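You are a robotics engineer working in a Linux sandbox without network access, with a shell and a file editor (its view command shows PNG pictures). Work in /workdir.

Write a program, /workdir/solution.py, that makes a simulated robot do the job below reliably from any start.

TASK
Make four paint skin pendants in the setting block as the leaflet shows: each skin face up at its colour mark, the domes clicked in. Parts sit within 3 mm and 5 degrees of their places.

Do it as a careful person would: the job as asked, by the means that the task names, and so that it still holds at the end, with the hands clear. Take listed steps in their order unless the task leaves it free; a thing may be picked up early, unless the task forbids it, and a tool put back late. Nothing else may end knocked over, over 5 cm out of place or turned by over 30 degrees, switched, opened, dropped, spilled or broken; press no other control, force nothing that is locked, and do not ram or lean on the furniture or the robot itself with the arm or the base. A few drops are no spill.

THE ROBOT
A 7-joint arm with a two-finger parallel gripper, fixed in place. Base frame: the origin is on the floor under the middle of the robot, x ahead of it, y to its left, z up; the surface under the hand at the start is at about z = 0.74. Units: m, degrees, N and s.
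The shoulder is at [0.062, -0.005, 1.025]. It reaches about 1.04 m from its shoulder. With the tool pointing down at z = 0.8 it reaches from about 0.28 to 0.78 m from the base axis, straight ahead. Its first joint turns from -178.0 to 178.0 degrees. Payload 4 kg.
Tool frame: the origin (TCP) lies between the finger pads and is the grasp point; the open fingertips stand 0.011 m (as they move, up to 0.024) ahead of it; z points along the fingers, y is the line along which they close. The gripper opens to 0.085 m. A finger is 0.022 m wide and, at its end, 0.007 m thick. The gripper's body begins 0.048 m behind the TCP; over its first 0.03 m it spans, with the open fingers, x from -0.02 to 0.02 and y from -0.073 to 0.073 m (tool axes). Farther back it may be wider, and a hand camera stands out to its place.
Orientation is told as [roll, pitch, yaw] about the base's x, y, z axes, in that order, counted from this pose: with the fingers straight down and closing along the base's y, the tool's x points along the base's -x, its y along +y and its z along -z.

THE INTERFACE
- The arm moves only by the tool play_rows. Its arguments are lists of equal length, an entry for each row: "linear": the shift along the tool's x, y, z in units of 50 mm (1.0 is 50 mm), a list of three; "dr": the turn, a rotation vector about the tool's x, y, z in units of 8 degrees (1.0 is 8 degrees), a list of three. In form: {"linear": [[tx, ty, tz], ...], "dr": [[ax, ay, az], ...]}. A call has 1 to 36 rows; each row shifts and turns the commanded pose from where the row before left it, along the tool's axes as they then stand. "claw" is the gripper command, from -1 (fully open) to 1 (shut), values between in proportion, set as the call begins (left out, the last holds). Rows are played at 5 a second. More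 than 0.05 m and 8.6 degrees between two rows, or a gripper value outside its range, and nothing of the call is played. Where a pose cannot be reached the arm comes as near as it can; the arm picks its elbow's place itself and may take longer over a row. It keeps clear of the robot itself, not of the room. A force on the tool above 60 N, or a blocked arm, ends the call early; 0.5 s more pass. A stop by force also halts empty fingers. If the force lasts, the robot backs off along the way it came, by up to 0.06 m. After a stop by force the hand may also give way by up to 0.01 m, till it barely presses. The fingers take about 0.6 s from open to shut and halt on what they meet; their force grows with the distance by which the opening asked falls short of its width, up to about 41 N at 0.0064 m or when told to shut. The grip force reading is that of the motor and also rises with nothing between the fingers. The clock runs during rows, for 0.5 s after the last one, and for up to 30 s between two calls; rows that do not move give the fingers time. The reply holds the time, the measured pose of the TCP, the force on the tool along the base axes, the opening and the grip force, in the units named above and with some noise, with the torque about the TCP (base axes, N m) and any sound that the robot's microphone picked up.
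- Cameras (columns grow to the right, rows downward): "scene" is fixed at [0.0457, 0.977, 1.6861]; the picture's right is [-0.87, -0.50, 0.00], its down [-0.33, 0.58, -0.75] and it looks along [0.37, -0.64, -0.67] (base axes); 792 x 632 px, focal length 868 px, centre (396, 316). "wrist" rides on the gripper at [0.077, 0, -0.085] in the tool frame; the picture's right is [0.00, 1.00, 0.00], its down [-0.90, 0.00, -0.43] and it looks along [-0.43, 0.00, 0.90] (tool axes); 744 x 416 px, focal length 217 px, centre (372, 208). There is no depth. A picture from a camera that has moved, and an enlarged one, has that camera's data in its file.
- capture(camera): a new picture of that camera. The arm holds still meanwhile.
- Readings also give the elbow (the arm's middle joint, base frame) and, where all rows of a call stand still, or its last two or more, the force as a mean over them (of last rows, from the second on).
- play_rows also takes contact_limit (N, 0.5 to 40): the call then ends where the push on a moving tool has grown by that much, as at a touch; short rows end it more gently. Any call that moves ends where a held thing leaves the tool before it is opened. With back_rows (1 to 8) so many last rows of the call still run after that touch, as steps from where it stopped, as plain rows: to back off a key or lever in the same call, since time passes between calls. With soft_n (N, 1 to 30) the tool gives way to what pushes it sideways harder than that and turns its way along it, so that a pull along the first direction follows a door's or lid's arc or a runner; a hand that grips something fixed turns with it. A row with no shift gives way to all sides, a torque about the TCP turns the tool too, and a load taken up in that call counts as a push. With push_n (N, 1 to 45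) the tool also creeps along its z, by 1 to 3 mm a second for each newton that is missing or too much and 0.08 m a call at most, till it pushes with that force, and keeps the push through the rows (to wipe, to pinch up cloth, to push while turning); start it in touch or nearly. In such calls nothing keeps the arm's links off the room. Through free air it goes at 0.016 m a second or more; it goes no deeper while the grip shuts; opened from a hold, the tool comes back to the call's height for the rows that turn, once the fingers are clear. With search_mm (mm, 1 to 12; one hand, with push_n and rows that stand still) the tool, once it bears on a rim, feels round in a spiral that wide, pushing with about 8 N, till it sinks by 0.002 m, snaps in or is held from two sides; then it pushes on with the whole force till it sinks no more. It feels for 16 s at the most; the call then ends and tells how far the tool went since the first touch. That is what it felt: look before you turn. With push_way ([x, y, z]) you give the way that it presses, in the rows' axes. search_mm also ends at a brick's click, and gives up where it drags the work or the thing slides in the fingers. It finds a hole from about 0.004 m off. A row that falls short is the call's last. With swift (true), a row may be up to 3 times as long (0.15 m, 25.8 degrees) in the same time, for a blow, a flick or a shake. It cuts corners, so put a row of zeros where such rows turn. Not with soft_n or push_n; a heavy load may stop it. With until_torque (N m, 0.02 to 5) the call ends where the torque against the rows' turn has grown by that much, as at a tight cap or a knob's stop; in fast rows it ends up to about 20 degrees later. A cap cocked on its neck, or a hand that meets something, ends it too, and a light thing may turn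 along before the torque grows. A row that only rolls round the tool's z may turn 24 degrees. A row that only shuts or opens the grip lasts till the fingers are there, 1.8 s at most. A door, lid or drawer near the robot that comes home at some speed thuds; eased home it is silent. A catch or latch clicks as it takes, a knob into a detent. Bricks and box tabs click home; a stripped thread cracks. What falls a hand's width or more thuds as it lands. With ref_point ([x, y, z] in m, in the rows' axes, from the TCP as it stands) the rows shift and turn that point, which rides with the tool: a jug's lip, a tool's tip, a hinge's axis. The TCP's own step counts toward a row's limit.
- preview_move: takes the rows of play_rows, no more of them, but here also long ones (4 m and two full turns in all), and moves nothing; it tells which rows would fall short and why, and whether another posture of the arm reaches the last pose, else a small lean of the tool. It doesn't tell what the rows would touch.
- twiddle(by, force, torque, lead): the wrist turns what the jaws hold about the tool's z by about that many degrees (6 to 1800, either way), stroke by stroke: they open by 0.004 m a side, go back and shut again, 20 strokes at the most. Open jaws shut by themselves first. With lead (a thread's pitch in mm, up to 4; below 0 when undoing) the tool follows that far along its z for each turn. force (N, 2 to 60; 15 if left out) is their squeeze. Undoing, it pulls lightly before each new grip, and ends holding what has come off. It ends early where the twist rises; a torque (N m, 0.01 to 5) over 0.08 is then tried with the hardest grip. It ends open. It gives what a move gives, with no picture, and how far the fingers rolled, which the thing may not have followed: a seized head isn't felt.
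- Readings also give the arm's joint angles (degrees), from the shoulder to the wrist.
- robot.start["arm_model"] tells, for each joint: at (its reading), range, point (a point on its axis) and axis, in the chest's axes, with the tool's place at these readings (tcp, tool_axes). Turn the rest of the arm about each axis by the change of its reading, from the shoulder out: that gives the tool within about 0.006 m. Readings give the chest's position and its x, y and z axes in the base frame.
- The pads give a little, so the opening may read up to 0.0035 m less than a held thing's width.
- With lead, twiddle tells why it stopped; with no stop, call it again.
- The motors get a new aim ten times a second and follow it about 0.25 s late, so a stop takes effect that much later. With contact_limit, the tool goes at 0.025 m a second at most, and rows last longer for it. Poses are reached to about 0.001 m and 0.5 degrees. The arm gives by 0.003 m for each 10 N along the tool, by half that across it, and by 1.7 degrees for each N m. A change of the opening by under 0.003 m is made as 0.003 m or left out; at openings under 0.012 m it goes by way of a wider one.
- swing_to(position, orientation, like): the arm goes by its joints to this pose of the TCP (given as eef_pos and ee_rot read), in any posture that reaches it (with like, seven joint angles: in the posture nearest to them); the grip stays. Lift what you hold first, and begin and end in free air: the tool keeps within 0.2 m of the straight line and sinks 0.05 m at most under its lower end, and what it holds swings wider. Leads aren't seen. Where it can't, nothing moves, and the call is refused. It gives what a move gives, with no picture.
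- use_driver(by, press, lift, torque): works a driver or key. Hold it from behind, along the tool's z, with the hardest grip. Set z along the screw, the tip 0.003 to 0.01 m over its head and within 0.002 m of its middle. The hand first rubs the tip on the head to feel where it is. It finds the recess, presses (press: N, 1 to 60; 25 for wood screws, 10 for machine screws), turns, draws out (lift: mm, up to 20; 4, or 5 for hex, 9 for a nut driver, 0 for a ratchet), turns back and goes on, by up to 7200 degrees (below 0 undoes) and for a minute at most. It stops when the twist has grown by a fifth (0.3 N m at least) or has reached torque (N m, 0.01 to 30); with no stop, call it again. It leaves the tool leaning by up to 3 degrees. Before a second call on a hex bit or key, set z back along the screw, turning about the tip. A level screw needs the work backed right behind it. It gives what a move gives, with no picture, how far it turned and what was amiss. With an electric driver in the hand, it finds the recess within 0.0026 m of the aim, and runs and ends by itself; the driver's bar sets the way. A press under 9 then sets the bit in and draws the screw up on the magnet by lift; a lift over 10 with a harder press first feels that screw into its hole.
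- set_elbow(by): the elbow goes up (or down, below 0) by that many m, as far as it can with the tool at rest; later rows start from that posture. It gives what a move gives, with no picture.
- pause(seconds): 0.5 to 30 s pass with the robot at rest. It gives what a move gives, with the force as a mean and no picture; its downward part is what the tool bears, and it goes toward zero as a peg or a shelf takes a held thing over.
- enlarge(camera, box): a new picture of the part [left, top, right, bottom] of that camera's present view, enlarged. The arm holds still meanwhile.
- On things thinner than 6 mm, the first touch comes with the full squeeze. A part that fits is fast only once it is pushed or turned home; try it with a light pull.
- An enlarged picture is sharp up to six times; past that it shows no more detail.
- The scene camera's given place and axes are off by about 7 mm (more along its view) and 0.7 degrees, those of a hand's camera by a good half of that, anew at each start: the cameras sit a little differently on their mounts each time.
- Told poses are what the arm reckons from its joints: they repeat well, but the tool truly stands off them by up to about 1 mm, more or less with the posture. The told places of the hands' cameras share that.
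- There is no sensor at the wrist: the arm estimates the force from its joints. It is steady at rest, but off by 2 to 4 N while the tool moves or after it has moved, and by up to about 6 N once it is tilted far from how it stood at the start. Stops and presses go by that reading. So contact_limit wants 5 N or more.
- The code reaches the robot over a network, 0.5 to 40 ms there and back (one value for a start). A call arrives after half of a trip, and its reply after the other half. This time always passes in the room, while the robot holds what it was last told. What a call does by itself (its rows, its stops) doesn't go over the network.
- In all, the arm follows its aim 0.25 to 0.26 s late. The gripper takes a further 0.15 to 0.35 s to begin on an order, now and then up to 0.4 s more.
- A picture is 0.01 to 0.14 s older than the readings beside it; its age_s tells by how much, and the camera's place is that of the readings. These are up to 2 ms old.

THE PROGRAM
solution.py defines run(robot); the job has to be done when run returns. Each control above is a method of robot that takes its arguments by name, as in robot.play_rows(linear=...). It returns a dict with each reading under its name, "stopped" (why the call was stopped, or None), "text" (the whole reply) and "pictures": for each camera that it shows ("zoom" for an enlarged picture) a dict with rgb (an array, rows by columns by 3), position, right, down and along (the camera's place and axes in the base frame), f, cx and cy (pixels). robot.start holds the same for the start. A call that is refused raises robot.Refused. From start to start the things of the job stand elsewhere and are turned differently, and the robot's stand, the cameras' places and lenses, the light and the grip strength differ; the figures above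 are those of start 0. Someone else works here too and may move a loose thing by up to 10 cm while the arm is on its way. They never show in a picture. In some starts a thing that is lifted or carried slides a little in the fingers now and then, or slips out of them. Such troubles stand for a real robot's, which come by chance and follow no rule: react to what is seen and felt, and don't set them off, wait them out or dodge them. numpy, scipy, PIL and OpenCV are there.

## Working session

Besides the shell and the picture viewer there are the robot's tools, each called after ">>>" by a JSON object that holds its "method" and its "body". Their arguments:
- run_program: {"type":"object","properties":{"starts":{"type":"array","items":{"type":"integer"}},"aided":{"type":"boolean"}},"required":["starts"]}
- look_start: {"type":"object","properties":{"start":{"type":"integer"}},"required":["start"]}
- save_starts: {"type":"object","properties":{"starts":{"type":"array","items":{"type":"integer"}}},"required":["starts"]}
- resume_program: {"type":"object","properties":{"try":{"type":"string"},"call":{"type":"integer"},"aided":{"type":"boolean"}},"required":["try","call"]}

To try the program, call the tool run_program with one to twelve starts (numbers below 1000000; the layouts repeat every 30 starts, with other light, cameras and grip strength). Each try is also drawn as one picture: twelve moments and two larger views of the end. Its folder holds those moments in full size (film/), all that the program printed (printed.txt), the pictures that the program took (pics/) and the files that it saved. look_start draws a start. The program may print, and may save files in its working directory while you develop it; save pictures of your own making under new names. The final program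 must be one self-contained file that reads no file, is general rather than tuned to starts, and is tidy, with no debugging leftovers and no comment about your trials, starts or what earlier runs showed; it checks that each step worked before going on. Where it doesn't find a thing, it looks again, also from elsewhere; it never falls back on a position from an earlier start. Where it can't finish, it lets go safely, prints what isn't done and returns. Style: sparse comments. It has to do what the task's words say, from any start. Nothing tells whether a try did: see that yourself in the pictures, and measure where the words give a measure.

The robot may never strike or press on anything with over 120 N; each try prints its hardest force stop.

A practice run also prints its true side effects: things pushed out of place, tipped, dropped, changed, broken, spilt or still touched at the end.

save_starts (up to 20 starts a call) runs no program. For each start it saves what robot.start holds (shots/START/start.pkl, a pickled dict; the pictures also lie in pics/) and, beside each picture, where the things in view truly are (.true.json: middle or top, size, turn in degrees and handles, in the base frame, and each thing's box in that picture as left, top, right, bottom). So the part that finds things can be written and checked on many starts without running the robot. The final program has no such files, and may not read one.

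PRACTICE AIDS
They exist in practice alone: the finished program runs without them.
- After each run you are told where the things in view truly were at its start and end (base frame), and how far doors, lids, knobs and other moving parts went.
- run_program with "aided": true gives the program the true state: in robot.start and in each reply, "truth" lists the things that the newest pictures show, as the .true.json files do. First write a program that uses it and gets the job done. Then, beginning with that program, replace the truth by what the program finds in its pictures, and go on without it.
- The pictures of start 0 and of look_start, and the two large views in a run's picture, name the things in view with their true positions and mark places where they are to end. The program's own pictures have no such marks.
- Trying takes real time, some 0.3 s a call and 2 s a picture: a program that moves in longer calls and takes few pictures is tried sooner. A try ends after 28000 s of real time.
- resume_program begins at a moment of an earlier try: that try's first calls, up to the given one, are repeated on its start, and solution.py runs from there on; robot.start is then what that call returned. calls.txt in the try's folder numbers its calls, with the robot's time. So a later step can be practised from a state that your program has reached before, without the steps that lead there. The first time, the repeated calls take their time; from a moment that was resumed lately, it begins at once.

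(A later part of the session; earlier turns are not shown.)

```bash
cd /workdir; cat dev/src/a_head.py dev/src/c_view.py dev/src/d_models.py dev/src/e_parts.py
```

```text
"""Makes four paint skin pendants in the setting block: trays, then skins, then domes."""
import copy

import cv2
import numpy as np
from scipy import ndimage
from scipy.spatial.transform import Rotation

MM = 0.001
UP = np.array([0.0, 0.0, 1.0])
TOOL_DOWN = np.diag([-1.0, 1.0, -1.0])
CAMERA_AT = np.array([0.077, 0.0, -0.085])
CAMERA_AXES = np.array([[0.0, -0.9031, -0.4295], [1.0, 0.0, 0.0], [0.0, -0.4295, 0.9031]])
WRIST_BEHIND = 0.3095
WRIST_REACH = 0.722
MAX_SPIN = 150.0
FULL_OPEN = 85 * MM
SQUEEZE = 3.5 * MM
HAND_CORNERS = np.array([(100, 25, -75), (100, -25, -75), (20, 73, -48), (20, -73, -48), (-20, 73, -48),
                         (-20, -73, -48), (-45, 0, -130), (-45, 0, -310), (45, 0, -310), (0, 45, -310),
                         (0, -45, -310)]) * MM

TABLE_Z = 0.74
BOARD_Z = TABLE_Z + 8.7 * MM
BLOCK_Z = TABLE_Z + 24 * MM
LOW_Z = TABLE_Z + 0.062
TRAVEL_Z = TABLE_Z + 0.085
CLEAR_Z = TABLE_Z + 0.3
NEAR_ZONE = 0.55
NO_FENCE = np.zeros(3), 1.0
STANDPOINTS = ((0.185, 0.03, 0), (0.185, -0.03, 0.08), (0.185, -0.03, -0.08))


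class Trouble(Exception):
    """A step did not work."""


class Missing(Trouble):
    """A search of the whole table has not turned up a part."""


class Lost(Trouble):
    """A part has gone astray somewhere along a way."""

    def __init__(self, why, way):
        super().__init__(why)
        self.way = way


def unit(v):
    return v / np.maximum(np.linalg.norm(v, axis=-1, keepdims=True), 1e-12)


def wrap(degrees):
    return (degrees + 180.0) % 360.0 - 180.0


def turn(vector):
    return Rotation.from_rotvec(vector).as_matrix()


def turn_z(degrees):
    return turn(UP * np.radians(degrees))


def heading(v):
    return np.degrees(np.arctan2(v[1], v[0]))


def towards(degrees):
    a = np.radians(degrees)
    return np.stack([np.cos(a), np.sin(a), np.zeros_like(a)], -1)


def at_height(p, z):
    return np.array([p[0], p[1], z])


def apart(a, b):
    return float(np.hypot(a[0] - b[0], a[1] - b[1]))


def ring_round(p, radius):
    """Points that frame a thing of this radius."""
    ring = p + radius * towards(np.arange(0, 360, 30.0))
    return np.vstack([ring, ring + 10 * MM * UP])


def lean_of(axis):
    """The shortest rotation vector that takes the vertical to this axis."""
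    return unit(np.cross(UP, axis)) * np.arccos(np.clip(axis[2], -1, 1))


def tilt_of(axis):
    return np.degrees(np.arccos(np.clip(axis[2], -1, 1)))


def tip_ahead(opening):
    """How far the fingertips stand ahead of the TCP at this opening."""
    return np.sqrt(0.05715 ** 2 - (opening / 2 - 0.0065) ** 2) - 0.033



class View:
    """A wrist picture, with the camera's told pose corrected by the mount's error."""

    def __init__(self, picture, tool_pos, gap, mount):
        self.rgb = np.ascontiguousarray(picture["rgb"][..., :3], np.float32)
        self.smooth = cv2.GaussianBlur(self.rgb, (0, 0), 0.8)
        self.f = picture["f"]
        self.centre = np.array([picture["cx"], picture["cy"]])
        axes = np.array([picture["right"], picture["down"], picture["along"]], float).T
        self.told_axes = Rotation.from_matrix(axes).as_matrix()
        self.tool_pos, self.tool_rot, self.gap = tool_pos, self.told_axes @ CAMERA_AXES.T, gap
        self.told_eye = tool_pos + self.tool_rot @ CAMERA_AT
        self.valid = np.ones(self.rgb.shape[:2], np.uint8)
        self.set_mount(mount)

    def set_mount(self, mount):
        self.eye = self.told_eye + self.tool_rot @ mount[:3]
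        self.axes = self.told_axes @ turn(mount[3:])

    def project(self, points):
        q = (points - self.eye) @ self.axes
        return self.centre + self.f * q[..., :2] / np.maximum(q[..., 2:], 1e-3)

    def trace(self, points, tangents):
        """Pixels and unit normals of a curve. Run anticlockwise, its normals point outward."""
        uv = self.project(points)
        along = unit(self.project(points + 1e-4 * tangents) - uv)
        return uv, np.stack([-along[..., 1], along[..., 0]], -1)

    def inside(self, uv, margin=2):
        height, width = self.rgb.shape[:2]
        return ((uv[..., 0] > margin) & (uv[..., 0] < width - margin)
                & (uv[..., 1] > margin) & (uv[..., 1] < height - margin))

    def clear_of_hand(self, uv):
        """Which pixels show neither a finger nor the gripper's body."""
        rays = np.concatenate([(uv - self.centre) / self.f, np.ones_like(uv[..., :1])], -1) @ self.axes.T
        rays, eye = rays @ self.tool_rot, (self.eye - self.tool_pos) @ self.tool_rot
        hit = eye + rays * (tip_ahead(self.gap) - eye[2]) / np.maximum(rays[..., 2:], 1e-3)
        between = (np.abs(hit[..., 1]) < self.gap / 2 - 0.7 * MM) & (hit[..., 0] > -0.035)
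        return (hit[..., 0] > 12 * MM) | between

    def matrix(self):
        """Takes directions in the base frame to pixel indices."""
        cx, cy = self.centre - 0.5
        return np.array([[self.f, 0, cx], [0, self.f, cy], [0, 0, 1]]) @ self.axes.T

    def from_above(self, middle, count, step):
        """The same sight redrawn as a square plan of the level through the middle: x right, y up."""
        plan = copy.copy(self)
        plan.axes, plan.f = np.diag([1.0, -1.0, -1.0]), (self.eye[2] - middle[2]) / step
        plan.centre = count / 2 - (middle - self.eye)[:2] * (1, -1) / step
        warp = self.matrix() @ np.linalg.inv(plan.matrix())
        flags = cv2.INTER_LINEAR | cv2.WARP_INVERSE_MAP
        plan.smooth = cv2.warpPerspective(self.smooth, warp, (count, count), None, flags, cv2.BORDER_REPLICATE)
        plan.valid = cv2.warpPerspective(self.valid, warp, (count, count), None, flags)
        plan.rgb = plan.smooth
        return plan


def sample(image, uv):
    maps = (uv.reshape(-1, uv.shape[-2], 2) - 0.5).astype(np.float32)
    values = cv2.remap(image, maps, None, cv2.INTER_LINEAR, borderMode=cv2.BORDER_REPLICATE)
    return values.reshape(uv.shape[:-1] + image.shape[2:])


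def nearest_edges(view, uv, normal, sign, reach):
    """For each point the offset to the best edge along its normal, and that edge's strength.
    Sign 1 wants it brighter behind the normal, -1 darker, 0 takes any change of colour."""
    steps = np.arange(-reach - 1, reach + 1.01, 0.5)
    profile = sample(view.smooth, uv[:, None] + steps[None, :, None] * normal[:, None])
    slope = profile[:, :-2] - profile[:, 2:]
    steps = steps[1:-1]
    strength = np.where(sign[:, None] == 0, np.sqrt((slope ** 2).mean(-1)), sign[:, None] * slope.mean(-1))
    middle = strength[:, 1:-1]
    peak = (middle >= strength[:, :-2]) & (middle > strength[:, 2:]) & (middle > 0)
    merit = peak * np.sqrt(np.abs(middle)) * np.exp(-(steps[1:-1] / reach) ** 2)
    best = merit.argmax(1) + 1
    rows = np.arange(len(uv))
    a, b, c = (strength[rows, best + k] for k in (-1, 0, 1))
    offset = steps[best] + 0.25 * np.clip((a - c) / np.minimum(a - 2 * b + c, -1e-6), -1, 1)
    return offset, np.where(merit.max(1) > 0, b, 0.0)


def fit_edges(views, outline, x, spread, reaches, faint=2.0):
    """Draws a model onto the pictures' edges. outline(x, view) gives pixels, normals, signs and
    weights; spread tells how far each parameter may stray. Returns the parameters and the share
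    of the outline that lies on an edge."""
    start, spread = np.array(x, float), np.asarray(spread, float)
    x, count, share = start.copy(), len(start), 0.0
    for reach in reaches:
        jacobians, offsets, weights, total = [], [], [], 0.0
        for view in views:
            uv, normal, sign, weight = outline(x, view)
            weight = weight * view.inside(uv)
            offset, strength = nearest_edges(view, uv, normal, sign, reach)
            shifted = [outline(x + 1e-3 * step, view)[0] - uv for step in np.diag(spread)]
            jacobians.append(1e3 * np.einsum("knc,nc->nk", np.array(shifted), normal))
            offsets.append(offset)
            weights.append(weight * (strength > faint))
            total += weight.sum()
        jacobian, offset, weight = np.vstack(jacobians), np.concatenate(offsets), np.concatenate(weights)
        strayed = (x - start) / spread
        step = np.zeros(count)
        for width in np.geomspace(reach, max(reach / 5, 0.6), 5):
            w = weight / (1 + ((offset - jacobian @ step) / width) ** 2) ** 2
            step = np.linalg.solve(jacobian.T @ (w[:, None] * jacobian) + np.eye(count),
                                   jacobian.T @ (w * offset) - strayed)
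        x = x + step * spread
        share = (weight * (np.abs(offset - jacobian @ step) < 1.2)).sum() / max(total, 1e-6)
    return x, share


NEST_PITCH, NEST_Y, MARK_Y = 57.6 * MM, 7 * MM, -30.7 * MM
RING_IN, RING_OUT, RING_HEIGHT = 18.65 * MM, 22.33 * MM, 2.5 * MM
MARK_SIZE = np.array([26.05, 14.12]) * MM
BLOCK_SIZE = np.array([250, 90]) * MM
NEST_X = (np.arange(4) - 1.5) * NEST_PITCH


def finger_edges(gap):
    """Points and tangents of the fingertips' outline, in the tool frame."""
    along = np.linspace(0, 1, 8)[:, None]
    lines = np.array([[(10.5, 5.5, -1.6), (10.5, 1.5, -1.6)], [(6, -0.3, 0), (-6, -0.3, 0)],
                      [(11, 6.5, -8), (11, 6.5, -4)]]) * MM + (0, gap / 2, tip_ahead(gap))
    lines = np.concatenate([lines, lines[:, ::-1] * (1, -1, 1)])
    points = np.vstack([a + along * (b - a) for a, b in lines])
    return points, np.repeat(unit(lines[:, 1] - lines[:, 0]), len(along), 0)


def finger_outline(view):
    points, tangents = finger_edges(view.gap)
    uv, normal = view.trace(view.tool_pos + points @ view.tool_rot.T, tangents @ view.tool_rot.T)
    return uv, normal, -np.ones(len(uv)), np.ones(len(uv))


def rough_mount(view):
    """The camera's shift on its mount, to a millimetre, from where the dark fingers show."""
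    points, normal = finger_edges(view.gap)[0], finger_outline(view)[1]
    span = np.arange(-12, 12.1, 0.75) * MM
    shifts = np.stack(np.meshgrid(span, span, span[::2]), -1).reshape(-1, 3) @ CAMERA_AXES.T
    uv = view.project(view.tool_pos + (points[::2] - shifts[:, None]) @ view.tool_rot.T)
    grey = np.log(view.smooth.mean(2) + 10)
    contrast = sample(grey, uv + 4 * normal[::2]) - sample(grey, uv - 4 * normal[::2])
    return np.r_[shifts[np.minimum(contrast, 0.4).sum(1).argmax()], 0, 0, 0]


def block_outline(pose, view, empty=(True,) * 4):
    """The colour marks and those edges of the rings that hide their own sides."""
    origin, rot = pose[:3], turn_z(pose[3])
    eye = (view.told_eye - origin) @ rot
    angles = np.arange(120, 421, 10.0)
    radial, around = towards(angles), towards(angles + 90)
    along = np.linspace(-0.4, 0.4, 7)[:, None]
    points, tangents, signs, weights = [], [], [], []
    for i, x in enumerate(NEST_X):
        centre = np.array([x, NEST_Y, RING_HEIGHT])
        far = radial @ unit(at_height(centre - eye, 0))
        for radius, way in ((RING_OUT, 1), (RING_IN, -1)):
            points.append(centre + radius * radial)
            tangents.append(way * around)
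            signs.append(np.ones(len(angles)))
            weights.append((way * far > 0.1) * float(empty[i]))
        for k in range(4):
            out, side = towards(90.0 * k), towards(90.0 * k + 90)
            points.append((x, MARK_Y, 0) + MARK_SIZE[k % 2] / 2 * out + along * MARK_SIZE[1 - k % 2] * side)
            tangents.append(np.tile(side, (len(along), 1)))
            signs.append(np.zeros(len(along)))
            weights.append(np.ones(len(along)))
    uv, normal = view.trace(origin + np.vstack(points) @ rot.T, np.vstack(tangents) @ rot.T)
    return uv, normal, np.concatenate(signs), np.concatenate(weights) * view.clear_of_hand(uv)


def fit_mount(finger_views, block_views, block):
    """The camera's error on its mount: the fingers give its place, the block from several sides its turn."""
    mount = rough_mount(finger_views[0])

    def outline(x, view):
        view.set_mount(x[:6])
        return block_outline(x[6:], view) if view in block_views else finger_outline(view)

    block_views[0].set_mount(mount)
    block = fit_edges(block_views[:1], block_outline, block, [4 * MM] * 3 + [2], (24, 16, 10, 6))[0]
    spread = [MM] * 3 + [0.007] * 3 + [2 * MM] * 3 + [1]
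    x = fit_edges(finger_views + block_views, outline, np.r_[mount, block], spread, (10, 8, 5, 3, 2))[0]
    shares = [fit_edges([view], outline, x, np.full(10, 1e-7), (2,))[1] for view in finger_views + block_views[:1]]
    return x[:6], x[6:], min(shares)


class Kind:
    """A round part, in mm: a wall, and on it a cap, or a rim with edges at the given radii.
    The shape of an upturned part names the kind that it is the back of."""

    def __init__(self, name, radius, wall, cap=0.0, rings=(), back_of=None):
        self.name, self.radius, self.wall, self.cap = name, radius * MM, wall * MM, cap * MM
        self.front = back_of or self
        self.height = self.wall + self.cap
        self.rings = np.multiply(rings, MM)

    def outline(self, base, axis, view, count=60):
        """Pixels, normals, signs and weights of the rings, or of the silhouette and the wall's top edge.
        Base and axis may hold many poses."""
        base, axis = base[..., None, :], axis[..., None, :]
        angles = (np.arange(count)[:, None] + 0.5) * 2 * np.pi / count
        first = unit(np.cross(view.axes[:, 0], axis))
        radial = np.cos(angles) * first + np.sin(angles) * np.cross(axis, first)
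        sight = view.eye - base - self.wall / 2 * axis - self.radius * radial
        near, above = (radial * sight).sum(-1, keepdims=True), (axis * sight).sum(-1, keepdims=True)
        if len(self.rings):
            curves = [radius * radial + self.wall * axis for radius in self.rings]
            weights = [1.0 * (above > 0)] * len(curves)
        else:
            bulge = unit(np.concatenate([self.radius * np.abs(above), -self.cap * near * np.sign(above)], -1))
            shoulder = self.radius * bulge[..., :1] * radial + (self.wall + self.cap * bulge[..., 1:]) * axis
            foot = self.radius * radial
            curves = [np.where(near * above < 0, shoulder, foot), foot + self.wall * axis]
            weights = [np.ones_like(near), 1.0 * (near > 0.1 * np.abs(above))]
        tangents = np.concatenate([np.cross(axis, radial)] * len(curves), -2)
        uv, normal = view.trace(base + np.concatenate(curves, -2), tangents)
        return uv, normal, np.zeros(uv.shape[-2]), np.concatenate(weights, -2)[..., 0] * view.clear_of_hand(uv)


def axis_of(lean):
    """The unit axis whose horizontal angles from the vertical are these two, in radians."""
    angle = np.maximum(np.linalg.norm(lean, axis=-1, keepdims=True), 1e-9)
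    return np.concatenate([np.sin(angle) * lean / angle, np.cos(angle)], -1)


TRAY = Kind("tray", 17.85, 8.3, rings=(17.55, 16.46))
SKIN = Kind("skin", 14.65, 2.2)
DOME = Kind("dome", 15.24, 7.4, cap=4.3)
KINDS = (TRAY, SKIN, DOME)
TRAY_BACK = Kind("tray", 17.85, 9.4, rings=(17.1,), back_of=TRAY)
SKIN_BACK = Kind("skin", 14.65, 2.2, back_of=SKIN)
DOME_BACK = Kind("dome", 15.24, 7.4, back_of=DOME)
CAP_LIFT = 3.2 * MM
PALE = 0.24
TOPS = np.array([0, 9.5, 9.5, 19]) * MM
LOOP_AT, LOOP_Z, LOOP_RADII = 21.43 * MM, 1.8 * MM, (5.04 * MM, 2.7 * MM)
GRID = 0.5 * MM
BINS = 12


def blurred(image, sigma):
    return cv2.GaussianBlur(image, (0, 0), sigma)


def disc(diameter):
    return cv2.getStructuringElement(cv2.MORPH_ELLIPSE, (diameter, diameter))


def edge_field(view, middle, count, slack):
    """A plan, and for each edge direction a map of where it has a sharp edge, however faint."""
    fine = view.from_above(middle, 2 * count, GRID / 2)
    soft = blurred(fine.smooth, 3)
    gx, gy, sx, sy = (cv2.Sobel(image, -1, k, 1 - k) for image in (fine.smooth - soft, soft) for k in (1, 0))
    terms = np.dstack([(gx * gx - gy * gy).sum(2), 2 * (gx * gy).sum(2), (gx * gx + gy * gy).sum(2),
                       (sx * sx + sy * sy).sum(2)])
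    terms = cv2.resize(blurred(terms, 1), (count, count), interpolation=cv2.INTER_AREA)
    plan = view.from_above(middle, count, GRID)
    valid = cv2.erode(plan.valid, np.ones((5, 5), np.uint8)) > 0
    grain = np.percentile(terms[valid, 2], 30) if valid.any() else 1.0
    scale = valid / (terms[..., 2] + 0.3 * terms[..., 3] + 4 * grain + 1)
    field = [np.maximum(scale * (terms[..., 0] * np.cos(a) + terms[..., 1] * np.sin(a)), 0) ** 2
             for a in np.arange(BINS) * 2 * np.pi / BINS]
    return plan, np.array([blurred(f.astype(np.float32), slack / GRID) for f in field])


def match(views, middle, span, guesses, slack):
    """Slides each guess (kind, heights, axes) about within span of the middle. For each it gives the
    best score at every place of the grid, and the index of the pose that scored it."""
    side = 2 * int(span / GRID) + 1
    count = side + 139
    fields = [edge_field(view, middle, count, slack) for view in views]
    for kind, heights, axes in guesses:
        bases = at_height(middle, 0) + heights[:, None] * UP
        total = np.zeros((len(bases), side, side), np.float32)
        for plan, field in fields:
            windows = np.lib.stride_tricks.sliding_window_view(field, (side, side), (1, 2))
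            uv, normal, _, weight = kind.outline(bases, axes, plan, 36)
            corner = np.clip(uv.astype(int) - side // 2, 0, count - side)
            way = np.round(np.arctan2(normal[..., 1], normal[..., 0]) * BINS / np.pi).astype(int) % BINS
            for i, used in enumerate(weight > 0):
                score = windows[way[i, used], corner[i, used, 1], corner[i, used, 0]].sum(0) / max(used.sum(), 20)
                total[i] += cv2.dilate(score, np.ones((3, 3), np.uint8)) / len(views)
        yield total.max(0), total.argmax(0)


def grid_point(middle, side, row, column):
    return middle + GRID * np.array([column - side // 2, side // 2 - row, 0])


def axes_round(tilts, step=6):
    """Axes at these tilts from the vertical, in all directions, about a step of degrees apart."""
    counts = [int(360 * np.sin(np.radians(tilt)) / step) + 1 for tilt in tilts]
    return np.vstack([axis_of(np.radians(tilt) * towards(np.arange(count) * 360.0 / count)[:, :2])
                      for tilt, count in zip(tilts, counts)])


def round_things(view, middle, count):
    """Places of whatever has sharp edges all round it at about a part's radius."""
    field = edge_field(view, middle, count, 0.6 * MM)[1]
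    field = np.pad([cv2.dilate(np.minimum(f / 0.3, 1), disc(13)) for f in field], ((0, 0), (30, 30), (30, 30)))
    score = np.zeros((count, count), np.float32)
    for k in range(2 * BINS):
        u, v = np.round(30 + 30 * towards(180.0 * k / BINS)[:2]).astype(int)
        score += field[k % BINS, v:v + count, u:u + count] / (2 * BINS)
    score = blurred(score, 3)
    peaks = np.nonzero((score == ndimage.maximum_filter(score, 45)) & (score > 0.7))
    return [grid_point(middle, count, r, c) for r, c in zip(*peaks)]


def face_colour(view, centre, axis, radius=11 * MM):
    spread = np.vstack([r * towards(np.arange(0, 360, 12.0)) for r in np.linspace(0.3, 1, 6) * radius])
    return chroma(sample(view.smooth, view.project(centre + spread @ turn(lean_of(axis)).T)).mean(0))


def find_loop(tray, views):
    """The direction of a tray's loop, or None where it does not show."""
    upright = turn(lean_of(tray.axis))
    angles = np.tile(np.arange(0, 360, 15.0), 2)
    radii = np.repeat(LOOP_RADII, len(angles) // 2)[:, None]
    height = tray.shape.wall if tray.upturned() else LOOP_Z

    def outline(x, view):
        local = LOOP_AT * towards(x)[..., None, :] + radii * towards(angles) + height * UP
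        eye = (view.eye - tray.base) @ upright
        over_rim = local + (eye - local) * (tray.shape.wall - height) / max(eye[2] - height, MM)
        clear = np.minimum(*(np.linalg.norm(p[..., :2], axis=-1) for p in (local, over_rim))) > 18.5 * MM
        uv, normal = view.trace(tray.base + local @ upright.T, towards(angles + 90) @ upright.T)
        return uv, normal, np.zeros(len(angles)), 1.0 * (clear & view.clear_of_hand(uv) & view.inside(uv))

    ways, score, count = np.arange(0, 360.0), 0, 12
    for view in views:
        uv, normal, _, weight = outline(ways, view)
        across = 0.4 * MM * view.f / np.linalg.norm(tray.base - view.eye) * normal
        step = np.abs(sample(view.smooth, uv + across) - sample(view.smooth, uv - across)).max(-1)
        score, count = score + (weight * step / (step + 15)).sum(1), count + weight.sum(1)
    x = fit_edges(views, lambda x, view: outline(x[0], view), [ways[(score / count).argmax()]], [2], (6, 4, 3))[0]
    return upright @ towards(x[0]) if (score / count).max() > 0.25 else None


class Part:
    """A part as last seen. A tray's pointer is the direction of its loop."""

    def __init__(self, shape, base, axis, score=1.0):
        self.shape, self.kind, self.base, self.axis, self.score = shape, shape.front, base, axis, score
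        self.share, self.pointer, self.colour = 0.0, None, 0j

    def upturned(self):
        return self.shape is not self.kind

    def moved(self, rot, shift):
        part = copy.copy(self)
        part.base, part.axis = rot @ self.base + shift, rot @ self.axis
        part.pointer = None if self.pointer is None else rot @ self.pointer
        return part

    def merit(self):
        return self.score * self.share

    def is_there(self):
        return self.share > 0.5 and self.score > (0.2 if self.share > 0.8 else 0.33)

    def top(self):
        return self.base[2] + self.kind.height + self.kind.radius * np.hypot(*self.axis[:2])

    def read_face(self, views):
        """Finds a tray's loop or a skin's colour."""
        if self.kind is TRAY:
            self.pointer = find_loop(self, views)
        if self.kind is SKIN:
            self.colour = max((face_colour(view, self.base, self.axis) for view in views), key=abs)
        return self

    def refine(self, views, spread=(MM, MM, MM, 0.05, 0.05), reach=0.9 * MM):
        """Fits the pose to the edges; each view may stand a little off its told place."""
        upright = turn(lean_of(self.axis))

        def outline(x, view):
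            k = 5 + 2 * views.index(view)
            return self.shape.outline(x[:3] + view.axes[:, :2] @ x[k:k + 2], upright @ axis_of(x[3:5]), view)

        offsets = np.zeros(2 * len(views))
        spread = np.r_[spread, offsets + (0.1 * MM if len(views) > 1 else 1e-7)]
        pixels = reach * views[0].f / np.linalg.norm(self.base - views[0].eye)
        reaches = np.round(np.geomspace(max(pixels, 2), 2, 5))
        x, self.share = fit_edges(views, outline, np.r_[self.base, 0, 0, offsets], spread, reaches, 1.0)
        self.base, self.axis = x[:3], upright @ axis_of(x[3:5])
        return self

    def polished(self, views, spread=(MM, MM, MM, 0.05, 0.05), tries=12):
        """The best of several fits that start a little apart."""
        noise = np.random.default_rng(0).normal(0, 0.8, (tries, 5)) * spread
        best = copy.copy(self).refine(views, spread)
        for jolt in noise:
            if best.share > 0.85:
                break
            trial = copy.copy(best)
            trial.base, trial.axis = best.base + jolt[:3], turn(lean_of(best.axis)) @ axis_of(jolt[3:])
            best = max(best, trial.refine(views, spread), key=lambda part: part.share)
        return best


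def best_matches(views, middle, span, guesses, slack=0.5 * MM):
    parts = []
    for (kind, heights, axes), (score, pose) in zip(guesses, match(views, middle, span, guesses, slack)):
        row, column = np.unravel_index(blurred(score, 0.7).argmax(), score.shape)
        base = at_height(grid_point(middle, len(score), row, column), heights[pose[row, column]])
        parts.append(Part(kind, base, axes[pose[row, column]], score[row, column]))
    return parts


def resting_guess(kind, levels, floors, tilts=range(8, 49, 8)):
    """Poses of a part that lies level at one of the levels, or leans with its low edge on one of the floors."""
    axes = axes_round(tilts, 8)
    propped = np.add.outer(floors, kind.radius * np.hypot(axes[:, 0], axes[:, 1])).ravel()
    return kind, np.r_[levels, propped], np.vstack([UP] * len(levels) + [axes] * len(floors))


def locate(part, views, span, rises=(0,), axes=None):
    """The best pose within span of where the part is thought to be, raised and tipped as given."""
    slide, rise, tip = MM if span else 0.1 * MM, MM if len(rises) > 1 else 0.1 * MM, 0.003 if axes is None else 0.04
    axes = part.axis[None] if axes is None else axes
    guess = part.shape, part.base[2] + np.repeat(rises, len(axes)), np.tile(axes, (len(rises), 1))
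    seen = best_matches(views, part.base + part.kind.wall * UP, span, [guess], 0.3 * MM)[0]
    seen = seen.polished(views, (slide, slide, rise, tip, tip))
    seen.pointer, seen.colour = part.pointer, part.colour
    return seen
```

```bash
cd /workdir; cat dev/src/f_table.py dev/src/g_eyes.py dev/src/h_bench.py
```

```text
def chroma(rgb):
    """Colour as a complex number: its angle is the hue, its size the saturation."""
    return rgb @ np.exp(2j * np.pi * np.arange(3) / 3) / (rgb.max(-1) + 15)


class Overview:
    """Wide pictures as one plan of the table, with colours told against that of the bare top."""
    COUNT, STEP = 700, 2 * MM

    def __init__(self, views, middle):
        rows, columns = np.mgrid[:self.COUNT, :self.COUNT] + 0.5
        self.middle = middle
        self.points = middle + self.STEP * np.dstack([columns - self.COUNT / 2, self.COUNT / 2 - rows, 0 * rows])
        self.rgb, nearest = np.zeros(self.points.shape, np.float32), np.full(rows.shape, np.inf)
        for view in views:
            plan = view.from_above(middle, self.COUNT, self.STEP)
            distance = np.linalg.norm((self.points - view.eye)[..., :2], axis=2)
            better = (plan.valid > 0) & plan.clear_of_hand(np.dstack([columns, rows])) & (distance < nearest)
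            self.rgb[better], nearest[better] = plan.rgb[better], distance[better]
        self.seen = np.isfinite(nearest)
        near = self.rgb[nearest < 0.3]
        self.top_colour = np.median(near[near[:, 0] >= np.percentile(near[:, 0], 35)], axis=0) + 1
        self.shade = self.rgb / self.top_colour
        self.dark = np.clip((0.8 - self.shade[..., 0]) / 0.15, 0, 1) * self.seen
        self.level = self.shade.mean(2)
        self.bare = (np.ptp(self.shade, axis=2) < 0.13 * self.level) & (np.abs(self.level - 0.9) < 0.4)

    def read(self, image, points):
        return sample(image, self.COUNT / 2 + (points - self.middle)[..., :2] * (1, -1) / self.STEP)

    def on_table(self, slab):
        """Whether bare top lies round the slab, as it does not round the leaflet's drawings."""
        band = self.seen & (np.abs(slab.outside(self.points) - 25 * MM) < 10 * MM)
        return self.bare[band].sum() > 0.35 * band.sum()

    def block_guesses(self):
        """Poses at which four colour marks lie in a row on a dark block, best first."""
        vivid = np.minimum(np.ptp(self.rgb, axis=2) / self.top_colour.max(), 0.6)
        grey = self.dark * np.clip(1.5 - 4 * vivid, 0, 1)
        spots = blurred(vivid, 2.5) * blurred(self.dark, 8)
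        spots = self.points[(spots == ndimage.maximum_filter(spots, 13)) & (spots > 0.08)]
        marks = np.array([(x + dx, MARK_Y, 0) for x in NEST_X for dx in (-5 * MM, 5 * MM)])
        bare = np.array([(x, y, 0) for x in np.arange(-2, 3) * NEST_PITCH for y in (MARK_Y, -12 * MM, 33 * MM)])
        guesses = []
        for a in spots:
            for b in spots[np.abs(np.linalg.norm(spots - a, axis=1) - 3 * NEST_PITCH) < 12 * MM]:
                rot = turn_z(heading(b - a))
                origin = (a + b) / 2 - rot[:, 1] * MARK_Y
                colourful = np.sort(self.read(vivid, origin + marks @ rot.T))[:4].mean()
                black = self.read(grey, origin + bare @ rot.T).mean()
                guesses.append((colourful * black ** 3, np.r_[origin, heading(b - a)]))
        guesses.sort(key=lambda guess: -guess[0])
        return [pose for score, pose in guesses[:3]
                if score > 0.17 and self.on_table(Slab(pose[:3], pose[3], BLOCK_SIZE))]

    def boards(self, block):
        dark = (self.shade[..., 0] < 0.65) & (np.abs(chroma(self.rgb)) < 0.25) & self.seen
        dark &= block.outside(self.points) > 6 * MM
        labels = ndimage.label(cv2.morphologyEx(dark.astype(np.uint8), cv2.MORPH_OPEN, disc(7)))[0]
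        areas = np.bincount(labels.ravel()) * self.STEP ** 2
        boards = []
        for label in np.nonzero((areas > 0.012) & (areas < 0.05))[0]:
            points = self.points[ndimage.binary_fill_holes(labels == label)]
            board = max((slab_round(points, yaw, self.STEP) for yaw in np.arange(0, 90.0)),
                        key=lambda slab: 2 * (slab.outside(points) < 0).sum() - slab.size.prod() / self.STEP ** 2)
            if board.size.min() > 0.11 and board.size.max() < 0.3 and self.on_table(board):
                boards.append(board)
        return boards

    def free_top(self, slabs):
        """A map of the free top, which ends at the leaflet, a cloth or the table's edge."""
        free = cv2.morphologyEx(self.bare.astype(np.uint8), cv2.MORPH_OPEN, disc(5))
        for slab in slabs:
            free |= slab.outside(self.points) < 10 * MM
        free |= np.linalg.norm(self.points[..., :2], axis=2) < NEAR_ZONE
        labels = ndimage.label(cv2.morphologyEx(free, cv2.MORPH_CLOSE, disc(31)))[0]
        return labels == labels[self.COUNT // 2, self.COUNT // 2]

    def leaflet_foot(self, free):
        """The outward normal of the line along the leaflet's foot, and that line's distance from the robot."""
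        paper = (self.points[ndimage.binary_opening(~free & (self.level > 0.7), iterations=3)] - self.middle)[:, :2]
        distance = np.linalg.norm(paper, axis=1)
        if not len(paper):
            return NO_FENCE
        normal = towards(heading(paper[distance < distance.min() + 15 * MM].mean(0)))
        return normal, normal @ self.middle + distance.min()


class Slab:
    """A rectangle on the table with a level top: a board or the block."""

    def __init__(self, centre, yaw, size):
        self.centre, self.yaw, self.size = centre, yaw, np.asarray(size)

    def outside(self, points):
        """How far the points lie outside of it; below 0 within."""
        return (np.abs(((points - self.centre) @ turn_z(self.yaw))[..., :2]) - self.size / 2).max(-1)


def slab_round(points, yaw, step):
    """The board of this yaw round the points, without their narrow spurs."""
    ends = []
    for values in (points @ turn_z(yaw))[:, :2].T:
        counts, edges = np.histogram(values, np.arange(values.min() - step, values.max() + 2 * step, step))
        counts = ndimage.uniform_filter1d(counts, 3)
        wide = np.nonzero(counts > 0.35 * counts.max())[0]
        ends.append((edges[wide[0]], edges[wide[-1] + 1]))
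    return Slab(turn_z(yaw) @ np.r_[np.mean(ends, 1), BOARD_Z], yaw, np.ptp(ends, axis=1))


class Eyes:
    """The wrist camera."""

    def __init__(self, arm):
        picture = arm.robot.start["pictures"]["wrist"]
        self.arm, self.f = arm, picture["f"]
        self.centre, self.size = np.array([picture["cx"], picture["cy"]]), np.array(picture["rgb"].shape[1::-1])
        self.mount = np.zeros(6)

    def stand(self, spot, height, out=0.0, side=0.0, lean=0.0):
        """Puts the camera at this height over the table, so far outward and leftward of the spot."""
        outward = towards(self.arm.bearing(spot))
        eye = at_height(spot, TABLE_Z + height) + out * outward + side * np.cross(UP, outward)
        pose = self.arm.camera_pose(eye, lean)
        self.arm.set_opening(FULL_OPEN)
        if pose is not None:
            self.arm.travel(*pose)

    def look(self, points):
        """An enlarged picture that frames the points."""
        arm = self.arm
        arm.rest()
        local = ((points - arm.pos) @ arm.rot - CAMERA_AT - self.mount[:3]) @ CAMERA_AXES @ turn(self.mount[3:])
        uv = self.centre + self.f * local[:, :2] / np.maximum(local[:, 2:], MM)
        low, high = np.clip(uv.min(0), 0, self.size), np.clip(uv.max(0), 0, self.size)
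        size = self.size * max(((high - low) / self.size).max(), 1 / 6)
        corner = np.clip((low + high - size) / 2, 0, self.size - size)
        box = np.round(np.r_[corner, corner + size]).astype(int).tolist()
        return View(arm.robot.enlarge(camera="wrist", box=box)["pictures"]["zoom"], arm.pos, arm.gap, self.mount)

    def look_at(self, part, margin):
        return self.look(ring_round(part.base, part.kind.radius + margin))

    def overhead(self, bearing, radius):
        arm = self.arm
        self.stand(arm.shoulder + radius * towards(bearing), 0.39, lean=16)
        arm.rest()
        return View(arm.robot.capture(camera="wrist")["pictures"]["wrist"], arm.pos, arm.gap, self.mount)

    def finger_views(self, bearing):
        """Pictures of the fingertips against the table, at two openings."""
        arm = self.arm
        p = at_height(arm.shoulder + 0.45 * towards(bearing), TABLE_Z + 0.12)
        arm.travel(p, arm.attitude(p))
        frame = np.vstack([finger_edges(FULL_OPEN + 20 * MM)[0] + (x * MM, 0, 0) for x in (-15, 15)])
        views = []
        for opening in (40 * MM, FULL_OPEN):
            arm.set_opening(opening)
            views.insert(0, self.look(arm.pos + frame @ arm.rot.T))
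        return views

    def view_from(self, standpoint, spot):
        self.stand(spot, *standpoint)
        return self.look(ring_round(spot, 31 * MM))

    def identify(self, spot, floors):
        """What lies at this spot, seen from three sides; None if it is no part."""
        spot = at_height(spot, max(*floors, BOARD_Z))
        views = [self.view_from(STANDPOINTS[0], spot)]
        found = [p for p in round_things(views[0], spot + 8 * MM * UP, 160) if apart(p, spot) < 18 * MM]
        if not found:
            return None
        middle = min(found, key=lambda p: apart(p, spot))
        views += [self.view_from(standpoint, middle - 8 * MM * UP) for standpoint in STANDPOINTS[1:]]
        levels = np.arange(min(floors), spot[2] + 14 * MM, 2.9 * MM)
        guesses = [resting_guess(shape, levels, np.r_[floors, min(floors) + 3 * MM]) for shape in KINDS + (TRAY_BACK,)]
        guesses.append((DOME_BACK, floors + CAP_LIFT, np.tile(UP, (len(floors), 1))))
        parts = best_matches(views, middle, 12 * MM, guesses)
        best = max(part.score for part in parts)
        parts = [part.polished(views) for part in parts if part.score > max(0.2, 0.7 * best)]
        # A skin's plain outline also fits much of a dome.
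        best = max(parts, key=lambda part: part.merit() * (0.75 if part.kind is SKIN else 1), default=None)
        return best.read_face(views) if best and best.share > 0.55 else None


class Bench:
    """What is known of the things on the table, and the search for them."""

    def __init__(self, eyes):
        self.eyes, self.arm = eyes, eyes.arm
        self.block, self.boards, self.hues = None, [], None
        self.filled = [0] * 4
        self.parts, self.spots, self.doubts, self.posts = [], [], [], []
        self.map = self.free = None
        self.unsearched = np.zeros((0, 3))

    def nest(self, i):
        return self.block.centre + turn_z(self.block.yaw) @ (NEST_X[i], NEST_Y, 0)

    def loop_way(self):
        return towards(self.block.yaw + 90)

    def block_pose(self):
        return np.r_[self.block.centre, self.block.yaw]

    def set_block(self, pose):
        self.block = Slab(pose[:3], pose[3], BLOCK_SIZE)

    def fit_block(self, view, pose, reach, held=None):
        """Draws the block onto a picture; tells whether it is there."""
        def outline(pose, view):
            uv, normal, sign, weight = block_outline(pose, view, np.equal(self.filled, 0))
            if held:
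                hull = cv2.convexHull(view.project(ring_round(held.base, held.kind.radius + 9 * MM)).astype(np.float32))
                weight = weight * [cv2.pointPolygonTest(hull, tuple(p), False) < 0 for p in uv]
            return uv, normal, sign, weight

        pose, share = fit_edges([view], outline, pose, [reach] * 3 + [reach / 2 / MM], (18, 12, 7, 4, 2, 2))
        if share > 0.55:
            self.set_block(pose)
        return share > 0.55

    def see_block(self, i, held=None):
        """Measures the block anew round nest i, from where the hand stands."""
        view = self.eyes.look(ring_round(self.nest(i) - 8 * MM * self.loop_way(), 50 * MM))
        return self.fit_block(view, self.block_pose(), 1.5 * MM, held)

    def block_view(self, pose, side=0.0):
        """A picture of the whole block from above."""
        self.eyes.stand(pose[:3], 0.235, 0.01, side)
        frame = [ring_round(pose[:3] + turn_z(pose[3]) @ (x, -5 * MM, 0), 45 * MM) for x in NEST_X[[0, 3]]]
        return self.eyes.look(np.vstack(frame))

    def find_block(self):
        first = self.arm.bearing(self.arm.pos if self.block is None else self.block.centre)
        for turned, radius in ((0, 0.58), (-25, 0.58), (25, 0.58), (0, 0.48), (-55, 0.55), (55, 0.55), (0, 0.66),
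                               (-90, 0.55), (90, 0.55)):
            view = self.eyes.overhead(np.clip(first + turned, -150, 150), radius)
            for pose in Overview([view], at_height(view.eye, BLOCK_Z)).block_guesses():
                view = self.block_view(pose)
                closer = Overview([view], pose[:3]).block_guesses()
                if self.fit_block(view, closer[0] if closer else pose, 4 * MM):
                    return
        raise Trouble("the setting block is not to be seen")

    def calibrate(self):
        """Learns how the camera sits on its mount, and the marks' colours."""
        for turned in (0, -20, 20):
            fingers = self.eyes.finger_views(self.arm.bearing(self.block.centre) + turned)
            views = [self.block_view(self.block_pose(), side) for side in (0, 0.1, -0.1)]
            mount, pose, share = fit_mount(fingers, views, self.block_pose())
            if share > 0.35 and abs(pose[2] - BLOCK_Z) < 3 * MM:
                self.eyes.mount = mount
                self.set_block(pose)
                marks = [self.nest(i) + (MARK_Y - NEST_Y) * self.loop_way() for i in range(4)]
                self.hues = np.array([face_colour(views[0], mark, UP, 5 * MM) for mark in marks])
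                return
            self.find_block()
        raise Trouble("the camera cannot be squared with the fingers")

    def survey(self):
        """Maps the boards, the free top and the leaflet."""
        bearing = self.arm.bearing(self.block.centre)
        views = [self.eyes.overhead(bearing + turned, radius)
                 for turned, radius in ((-25, 0.58), (0, 0.58), (22, 0.66))]
        self.map = Overview(views, at_height(self.block.centre, BOARD_Z - 2 * MM))
        self.boards = self.map.boards(self.block)
        free = self.map.free_top(self.boards + [self.block])
        self.arm.fence = self.map.leaflet_foot(free)
        self.free = cv2.dilate(free.astype(np.float32), disc(15))

    def search_boards(self):
        """Notes the round things on the boards, and leaves the rest of the table to be searched."""
        for board in self.boards:
            self.search_round([board.centre])
            self.unsearched = self.unsearched[board.outside(self.unsearched) < 20 * MM]
            while len(self.unsearched):
                self.search_on()
        self.search_round([self.block.centre] + [board.centre for board in self.boards])

    def on_free_top(self, points):
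        return self.map.read(self.free, points) > 0.5

    def places(self):
        """A grid over the free top within reach."""
        points = self.map.points[::8, ::8].reshape(-1, 3)
        reach = np.linalg.norm((points - self.arm.shoulder)[:, :2], axis=1)
        return points[self.on_free_top(points) & (reach > 0.33) & (reach < 0.92)]

    def search_round(self, way):
        """Starts a new search that spreads out from these points."""
        points = self.places()
        distance = np.min([np.linalg.norm((points - p)[:, :2], axis=1) for p in way], axis=0)
        self.unsearched = points[np.argsort(distance)][:np.count_nonzero(distance < 0.45)]

    def search_on(self):
        """Takes a picture of the next patch and notes the round things in it."""
        first = self.unsearched[0]
        patch = self.unsearched[np.linalg.norm(self.unsearched - first, axis=1) < 0.07]
        middle = at_height(patch.mean(0), TABLE_Z + 16 * MM)
        self.eyes.stand(middle, 0.27, -0.02)
        view = self.eyes.look(ring_round(middle, 0.07))
        uv = view.project(self.unsearched[:, None] + ring_round(np.zeros(3), 27 * MM))
        shown = (view.inside(uv) & view.clear_of_hand(uv)).all(1)
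        shown[0] |= not shown.any() or apart(middle, first) < 10 * MM
        self.unsearched = self.unsearched[~shown]
        for spot in round_things(view, middle, 560):
            known = self.spots + [part.base for part in self.parts] + [self.nest(i) for i in range(4)]
            if all(apart(spot, p) > 14 * MM for p in known) and self.on_free_top(spot[None])[0]:
                self.spots.append(spot)

    def examine(self, spot):
        """Identifies what lies at the spot and puts it on record."""
        part = self.eyes.identify(spot, np.unique(np.r_[self.levels()[0], self.floor(ring_round(spot, 15 * MM))]))
        self.doubts = [other for other in self.doubts if apart(other, spot) > 14 * MM] + ([] if part else [spot])
        if part and not any(count and apart(part.base, self.nest(i)) < 4 * MM for i, count in enumerate(self.filled)):
            self.parts = [other for other in self.parts if apart(other.base, part.base) > 10 * MM] + [part]
            lifts = part.base[2] - self.levels()
            if part.kind is DOME:
                on_cap = tilt_of(part.axis) < 6 and np.abs(lifts - CAP_LIFT).min() < 1.5 * MM
                part.shape = DOME_BACK if on_cap else DOME
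            if part.kind is SKIN and abs(part.colour) < PALE:
                part.shape = SKIN_BACK
            if tilt_of(part.axis) < (6 if part.upturned() else 2.5):
                part.axis = UP
                if part.kind is SKIN and np.abs(lifts).min() > 2.2 * MM:
                    self.posts.append(part.base)

    def look_for(self, way):
        """Looks for a part that was lost somewhere along this way."""
        count = len(self.parts)
        self.search_round(way)
        for _ in range(8):
            if len(self.parts) > count or not len(self.unsearched):
                return
            known = len(self.spots)
            self.search_on()
            while len(self.spots) > known:
                self.examine(self.spots.pop())

    def mark_of(self, colour):
        """The number of the mark that has this colour, or None."""
        off = np.abs(np.angle(self.hues * np.conj(colour), deg=True))
        return int(off.argmin()) if abs(colour) > PALE and off.min() < 35 else None

    def find(self, kind, i):
        """A loose part of this kind for nest i; one that lies face down may be the one."""
        while True:
            for part in sorted(self.parts, key=lambda part: (part.upturned(), apart(part.base, self.nest(i)))):
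                if part.kind is kind and (part.shape is not SKIN or self.mark_of(part.colour) == i):
                    return part
            if self.spots:
                self.spots.sort(key=lambda spot: -apart(spot, self.arm.pos))
                self.examine(self.spots.pop())
            elif len(self.unsearched):
                self.search_on()
            else:
                self.spots = self.doubts + [part.base for part in self.parts]
                self.spots += [self.nest(k) for k in range(4) if not self.filled[k]]
                self.parts, self.doubts = [], []
                self.search_boards()
                raise Missing(f"no {kind.name} is to be found")

    def lies_flat(self, part):
        """Whether it is a skin with no post under it."""
        return part.kind is SKIN and not any(apart(post, part.base) < 8 * MM for post in self.posts)

    def forget(self, part):
        self.parts = [other for other in self.parts if other is not part]

    def levels(self):
        """The heights of the table, the boards and the block, as the arm reckons them."""
        return np.array([TABLE_Z, BOARD_Z, BLOCK_Z]) + self.block.centre[2] - BLOCK_Z

    def floor(self, points):
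        """The height of the table, board or block under each point."""
        height, board_top, block_top = self.levels()
        for slab, top in [(board, board_top) for board in self.boards] + [(self.block, block_top)]:
            height = np.where(slab.outside(points) < 4 * MM, top, height)
        return height

    def heights(self, points, without=None):
        """The height of whatever lies under each point, but for one part."""
        height = self.floor(points)
        rounds = [(part.base, part.kind.radius + 3 * MM, part.top()) for part in self.parts if part is not without]
        loops = [(part, part.base + LOOP_AT * part.pointer) for part in self.parts if part.pointer is not None]
        rounds += [(loop, 7 * MM, part.top() if part.upturned() else loop[2] + 2.5 * MM) for part, loop in loops]
        rounds += [(spot, 24 * MM, TABLE_Z + 25 * MM) for spot in self.spots]
        rounds += [(post, 11 * MM, post[2]) for post in self.posts]
        for i, count in enumerate(self.filled):
            rounds.append((self.nest(i), RING_OUT, self.block.centre[2] + RING_HEIGHT))
            if not (without and without.kind is TRAY and apart(without.base, self.nest(i)) < 5 * MM):
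                rounds.append((self.nest(i), TRAY.radius + MM, self.block.centre[2] + TOPS[count]))
        for centre, radius, top in rounds:
            near = np.linalg.norm((points - centre)[..., :2], axis=-1) < radius
            height = np.where(near, np.maximum(height, top), height)
        return height

    def free_places(self, on_post=False):
        """Level places with room for the fingers, best first: posts if asked for, then boards, then the table."""
        taken = self.spots + self.doubts + [part.base for part in self.parts]
        posts = [post for post in self.posts if all(apart(post, p) > 30 * MM for p in taken)]
        if on_post and posts:
            return sorted(posts, key=lambda post: apart(post, self.arm.pos))
        points = self.places()
        reach = np.linalg.norm((points - self.arm.shoulder)[:, :2], axis=1)
        clear = (self.block.outside(points) > 45 * MM) & (points @ self.arm.fence[0] < self.arm.fence[1] - 80 * MM)
        points = points[(reach > 0.42) & (reach < 0.66) & clear]
        height = self.heights(points)
        inner = self.heights(points[:, None] + ring_round(np.zeros(3), 28 * MM))
        outer = self.heights(points[:, None] + ring_round(np.zeros(3), 40 * MM))
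        unfit = (np.abs(inner - height[:, None]).max(1) > MM) | (outer.max(1) > height + MM)
        for p in taken + self.posts:
            unfit |= np.linalg.norm((points - p)[:, :2], axis=1) < 55 * MM
        cost = np.linalg.norm((points - self.arm.pos)[:, :2], axis=1) + 0.25 * (height < self.levels()[1]) + 10 * unfit
        return np.c_[points[:, :2], height][np.argsort(cost)]
```

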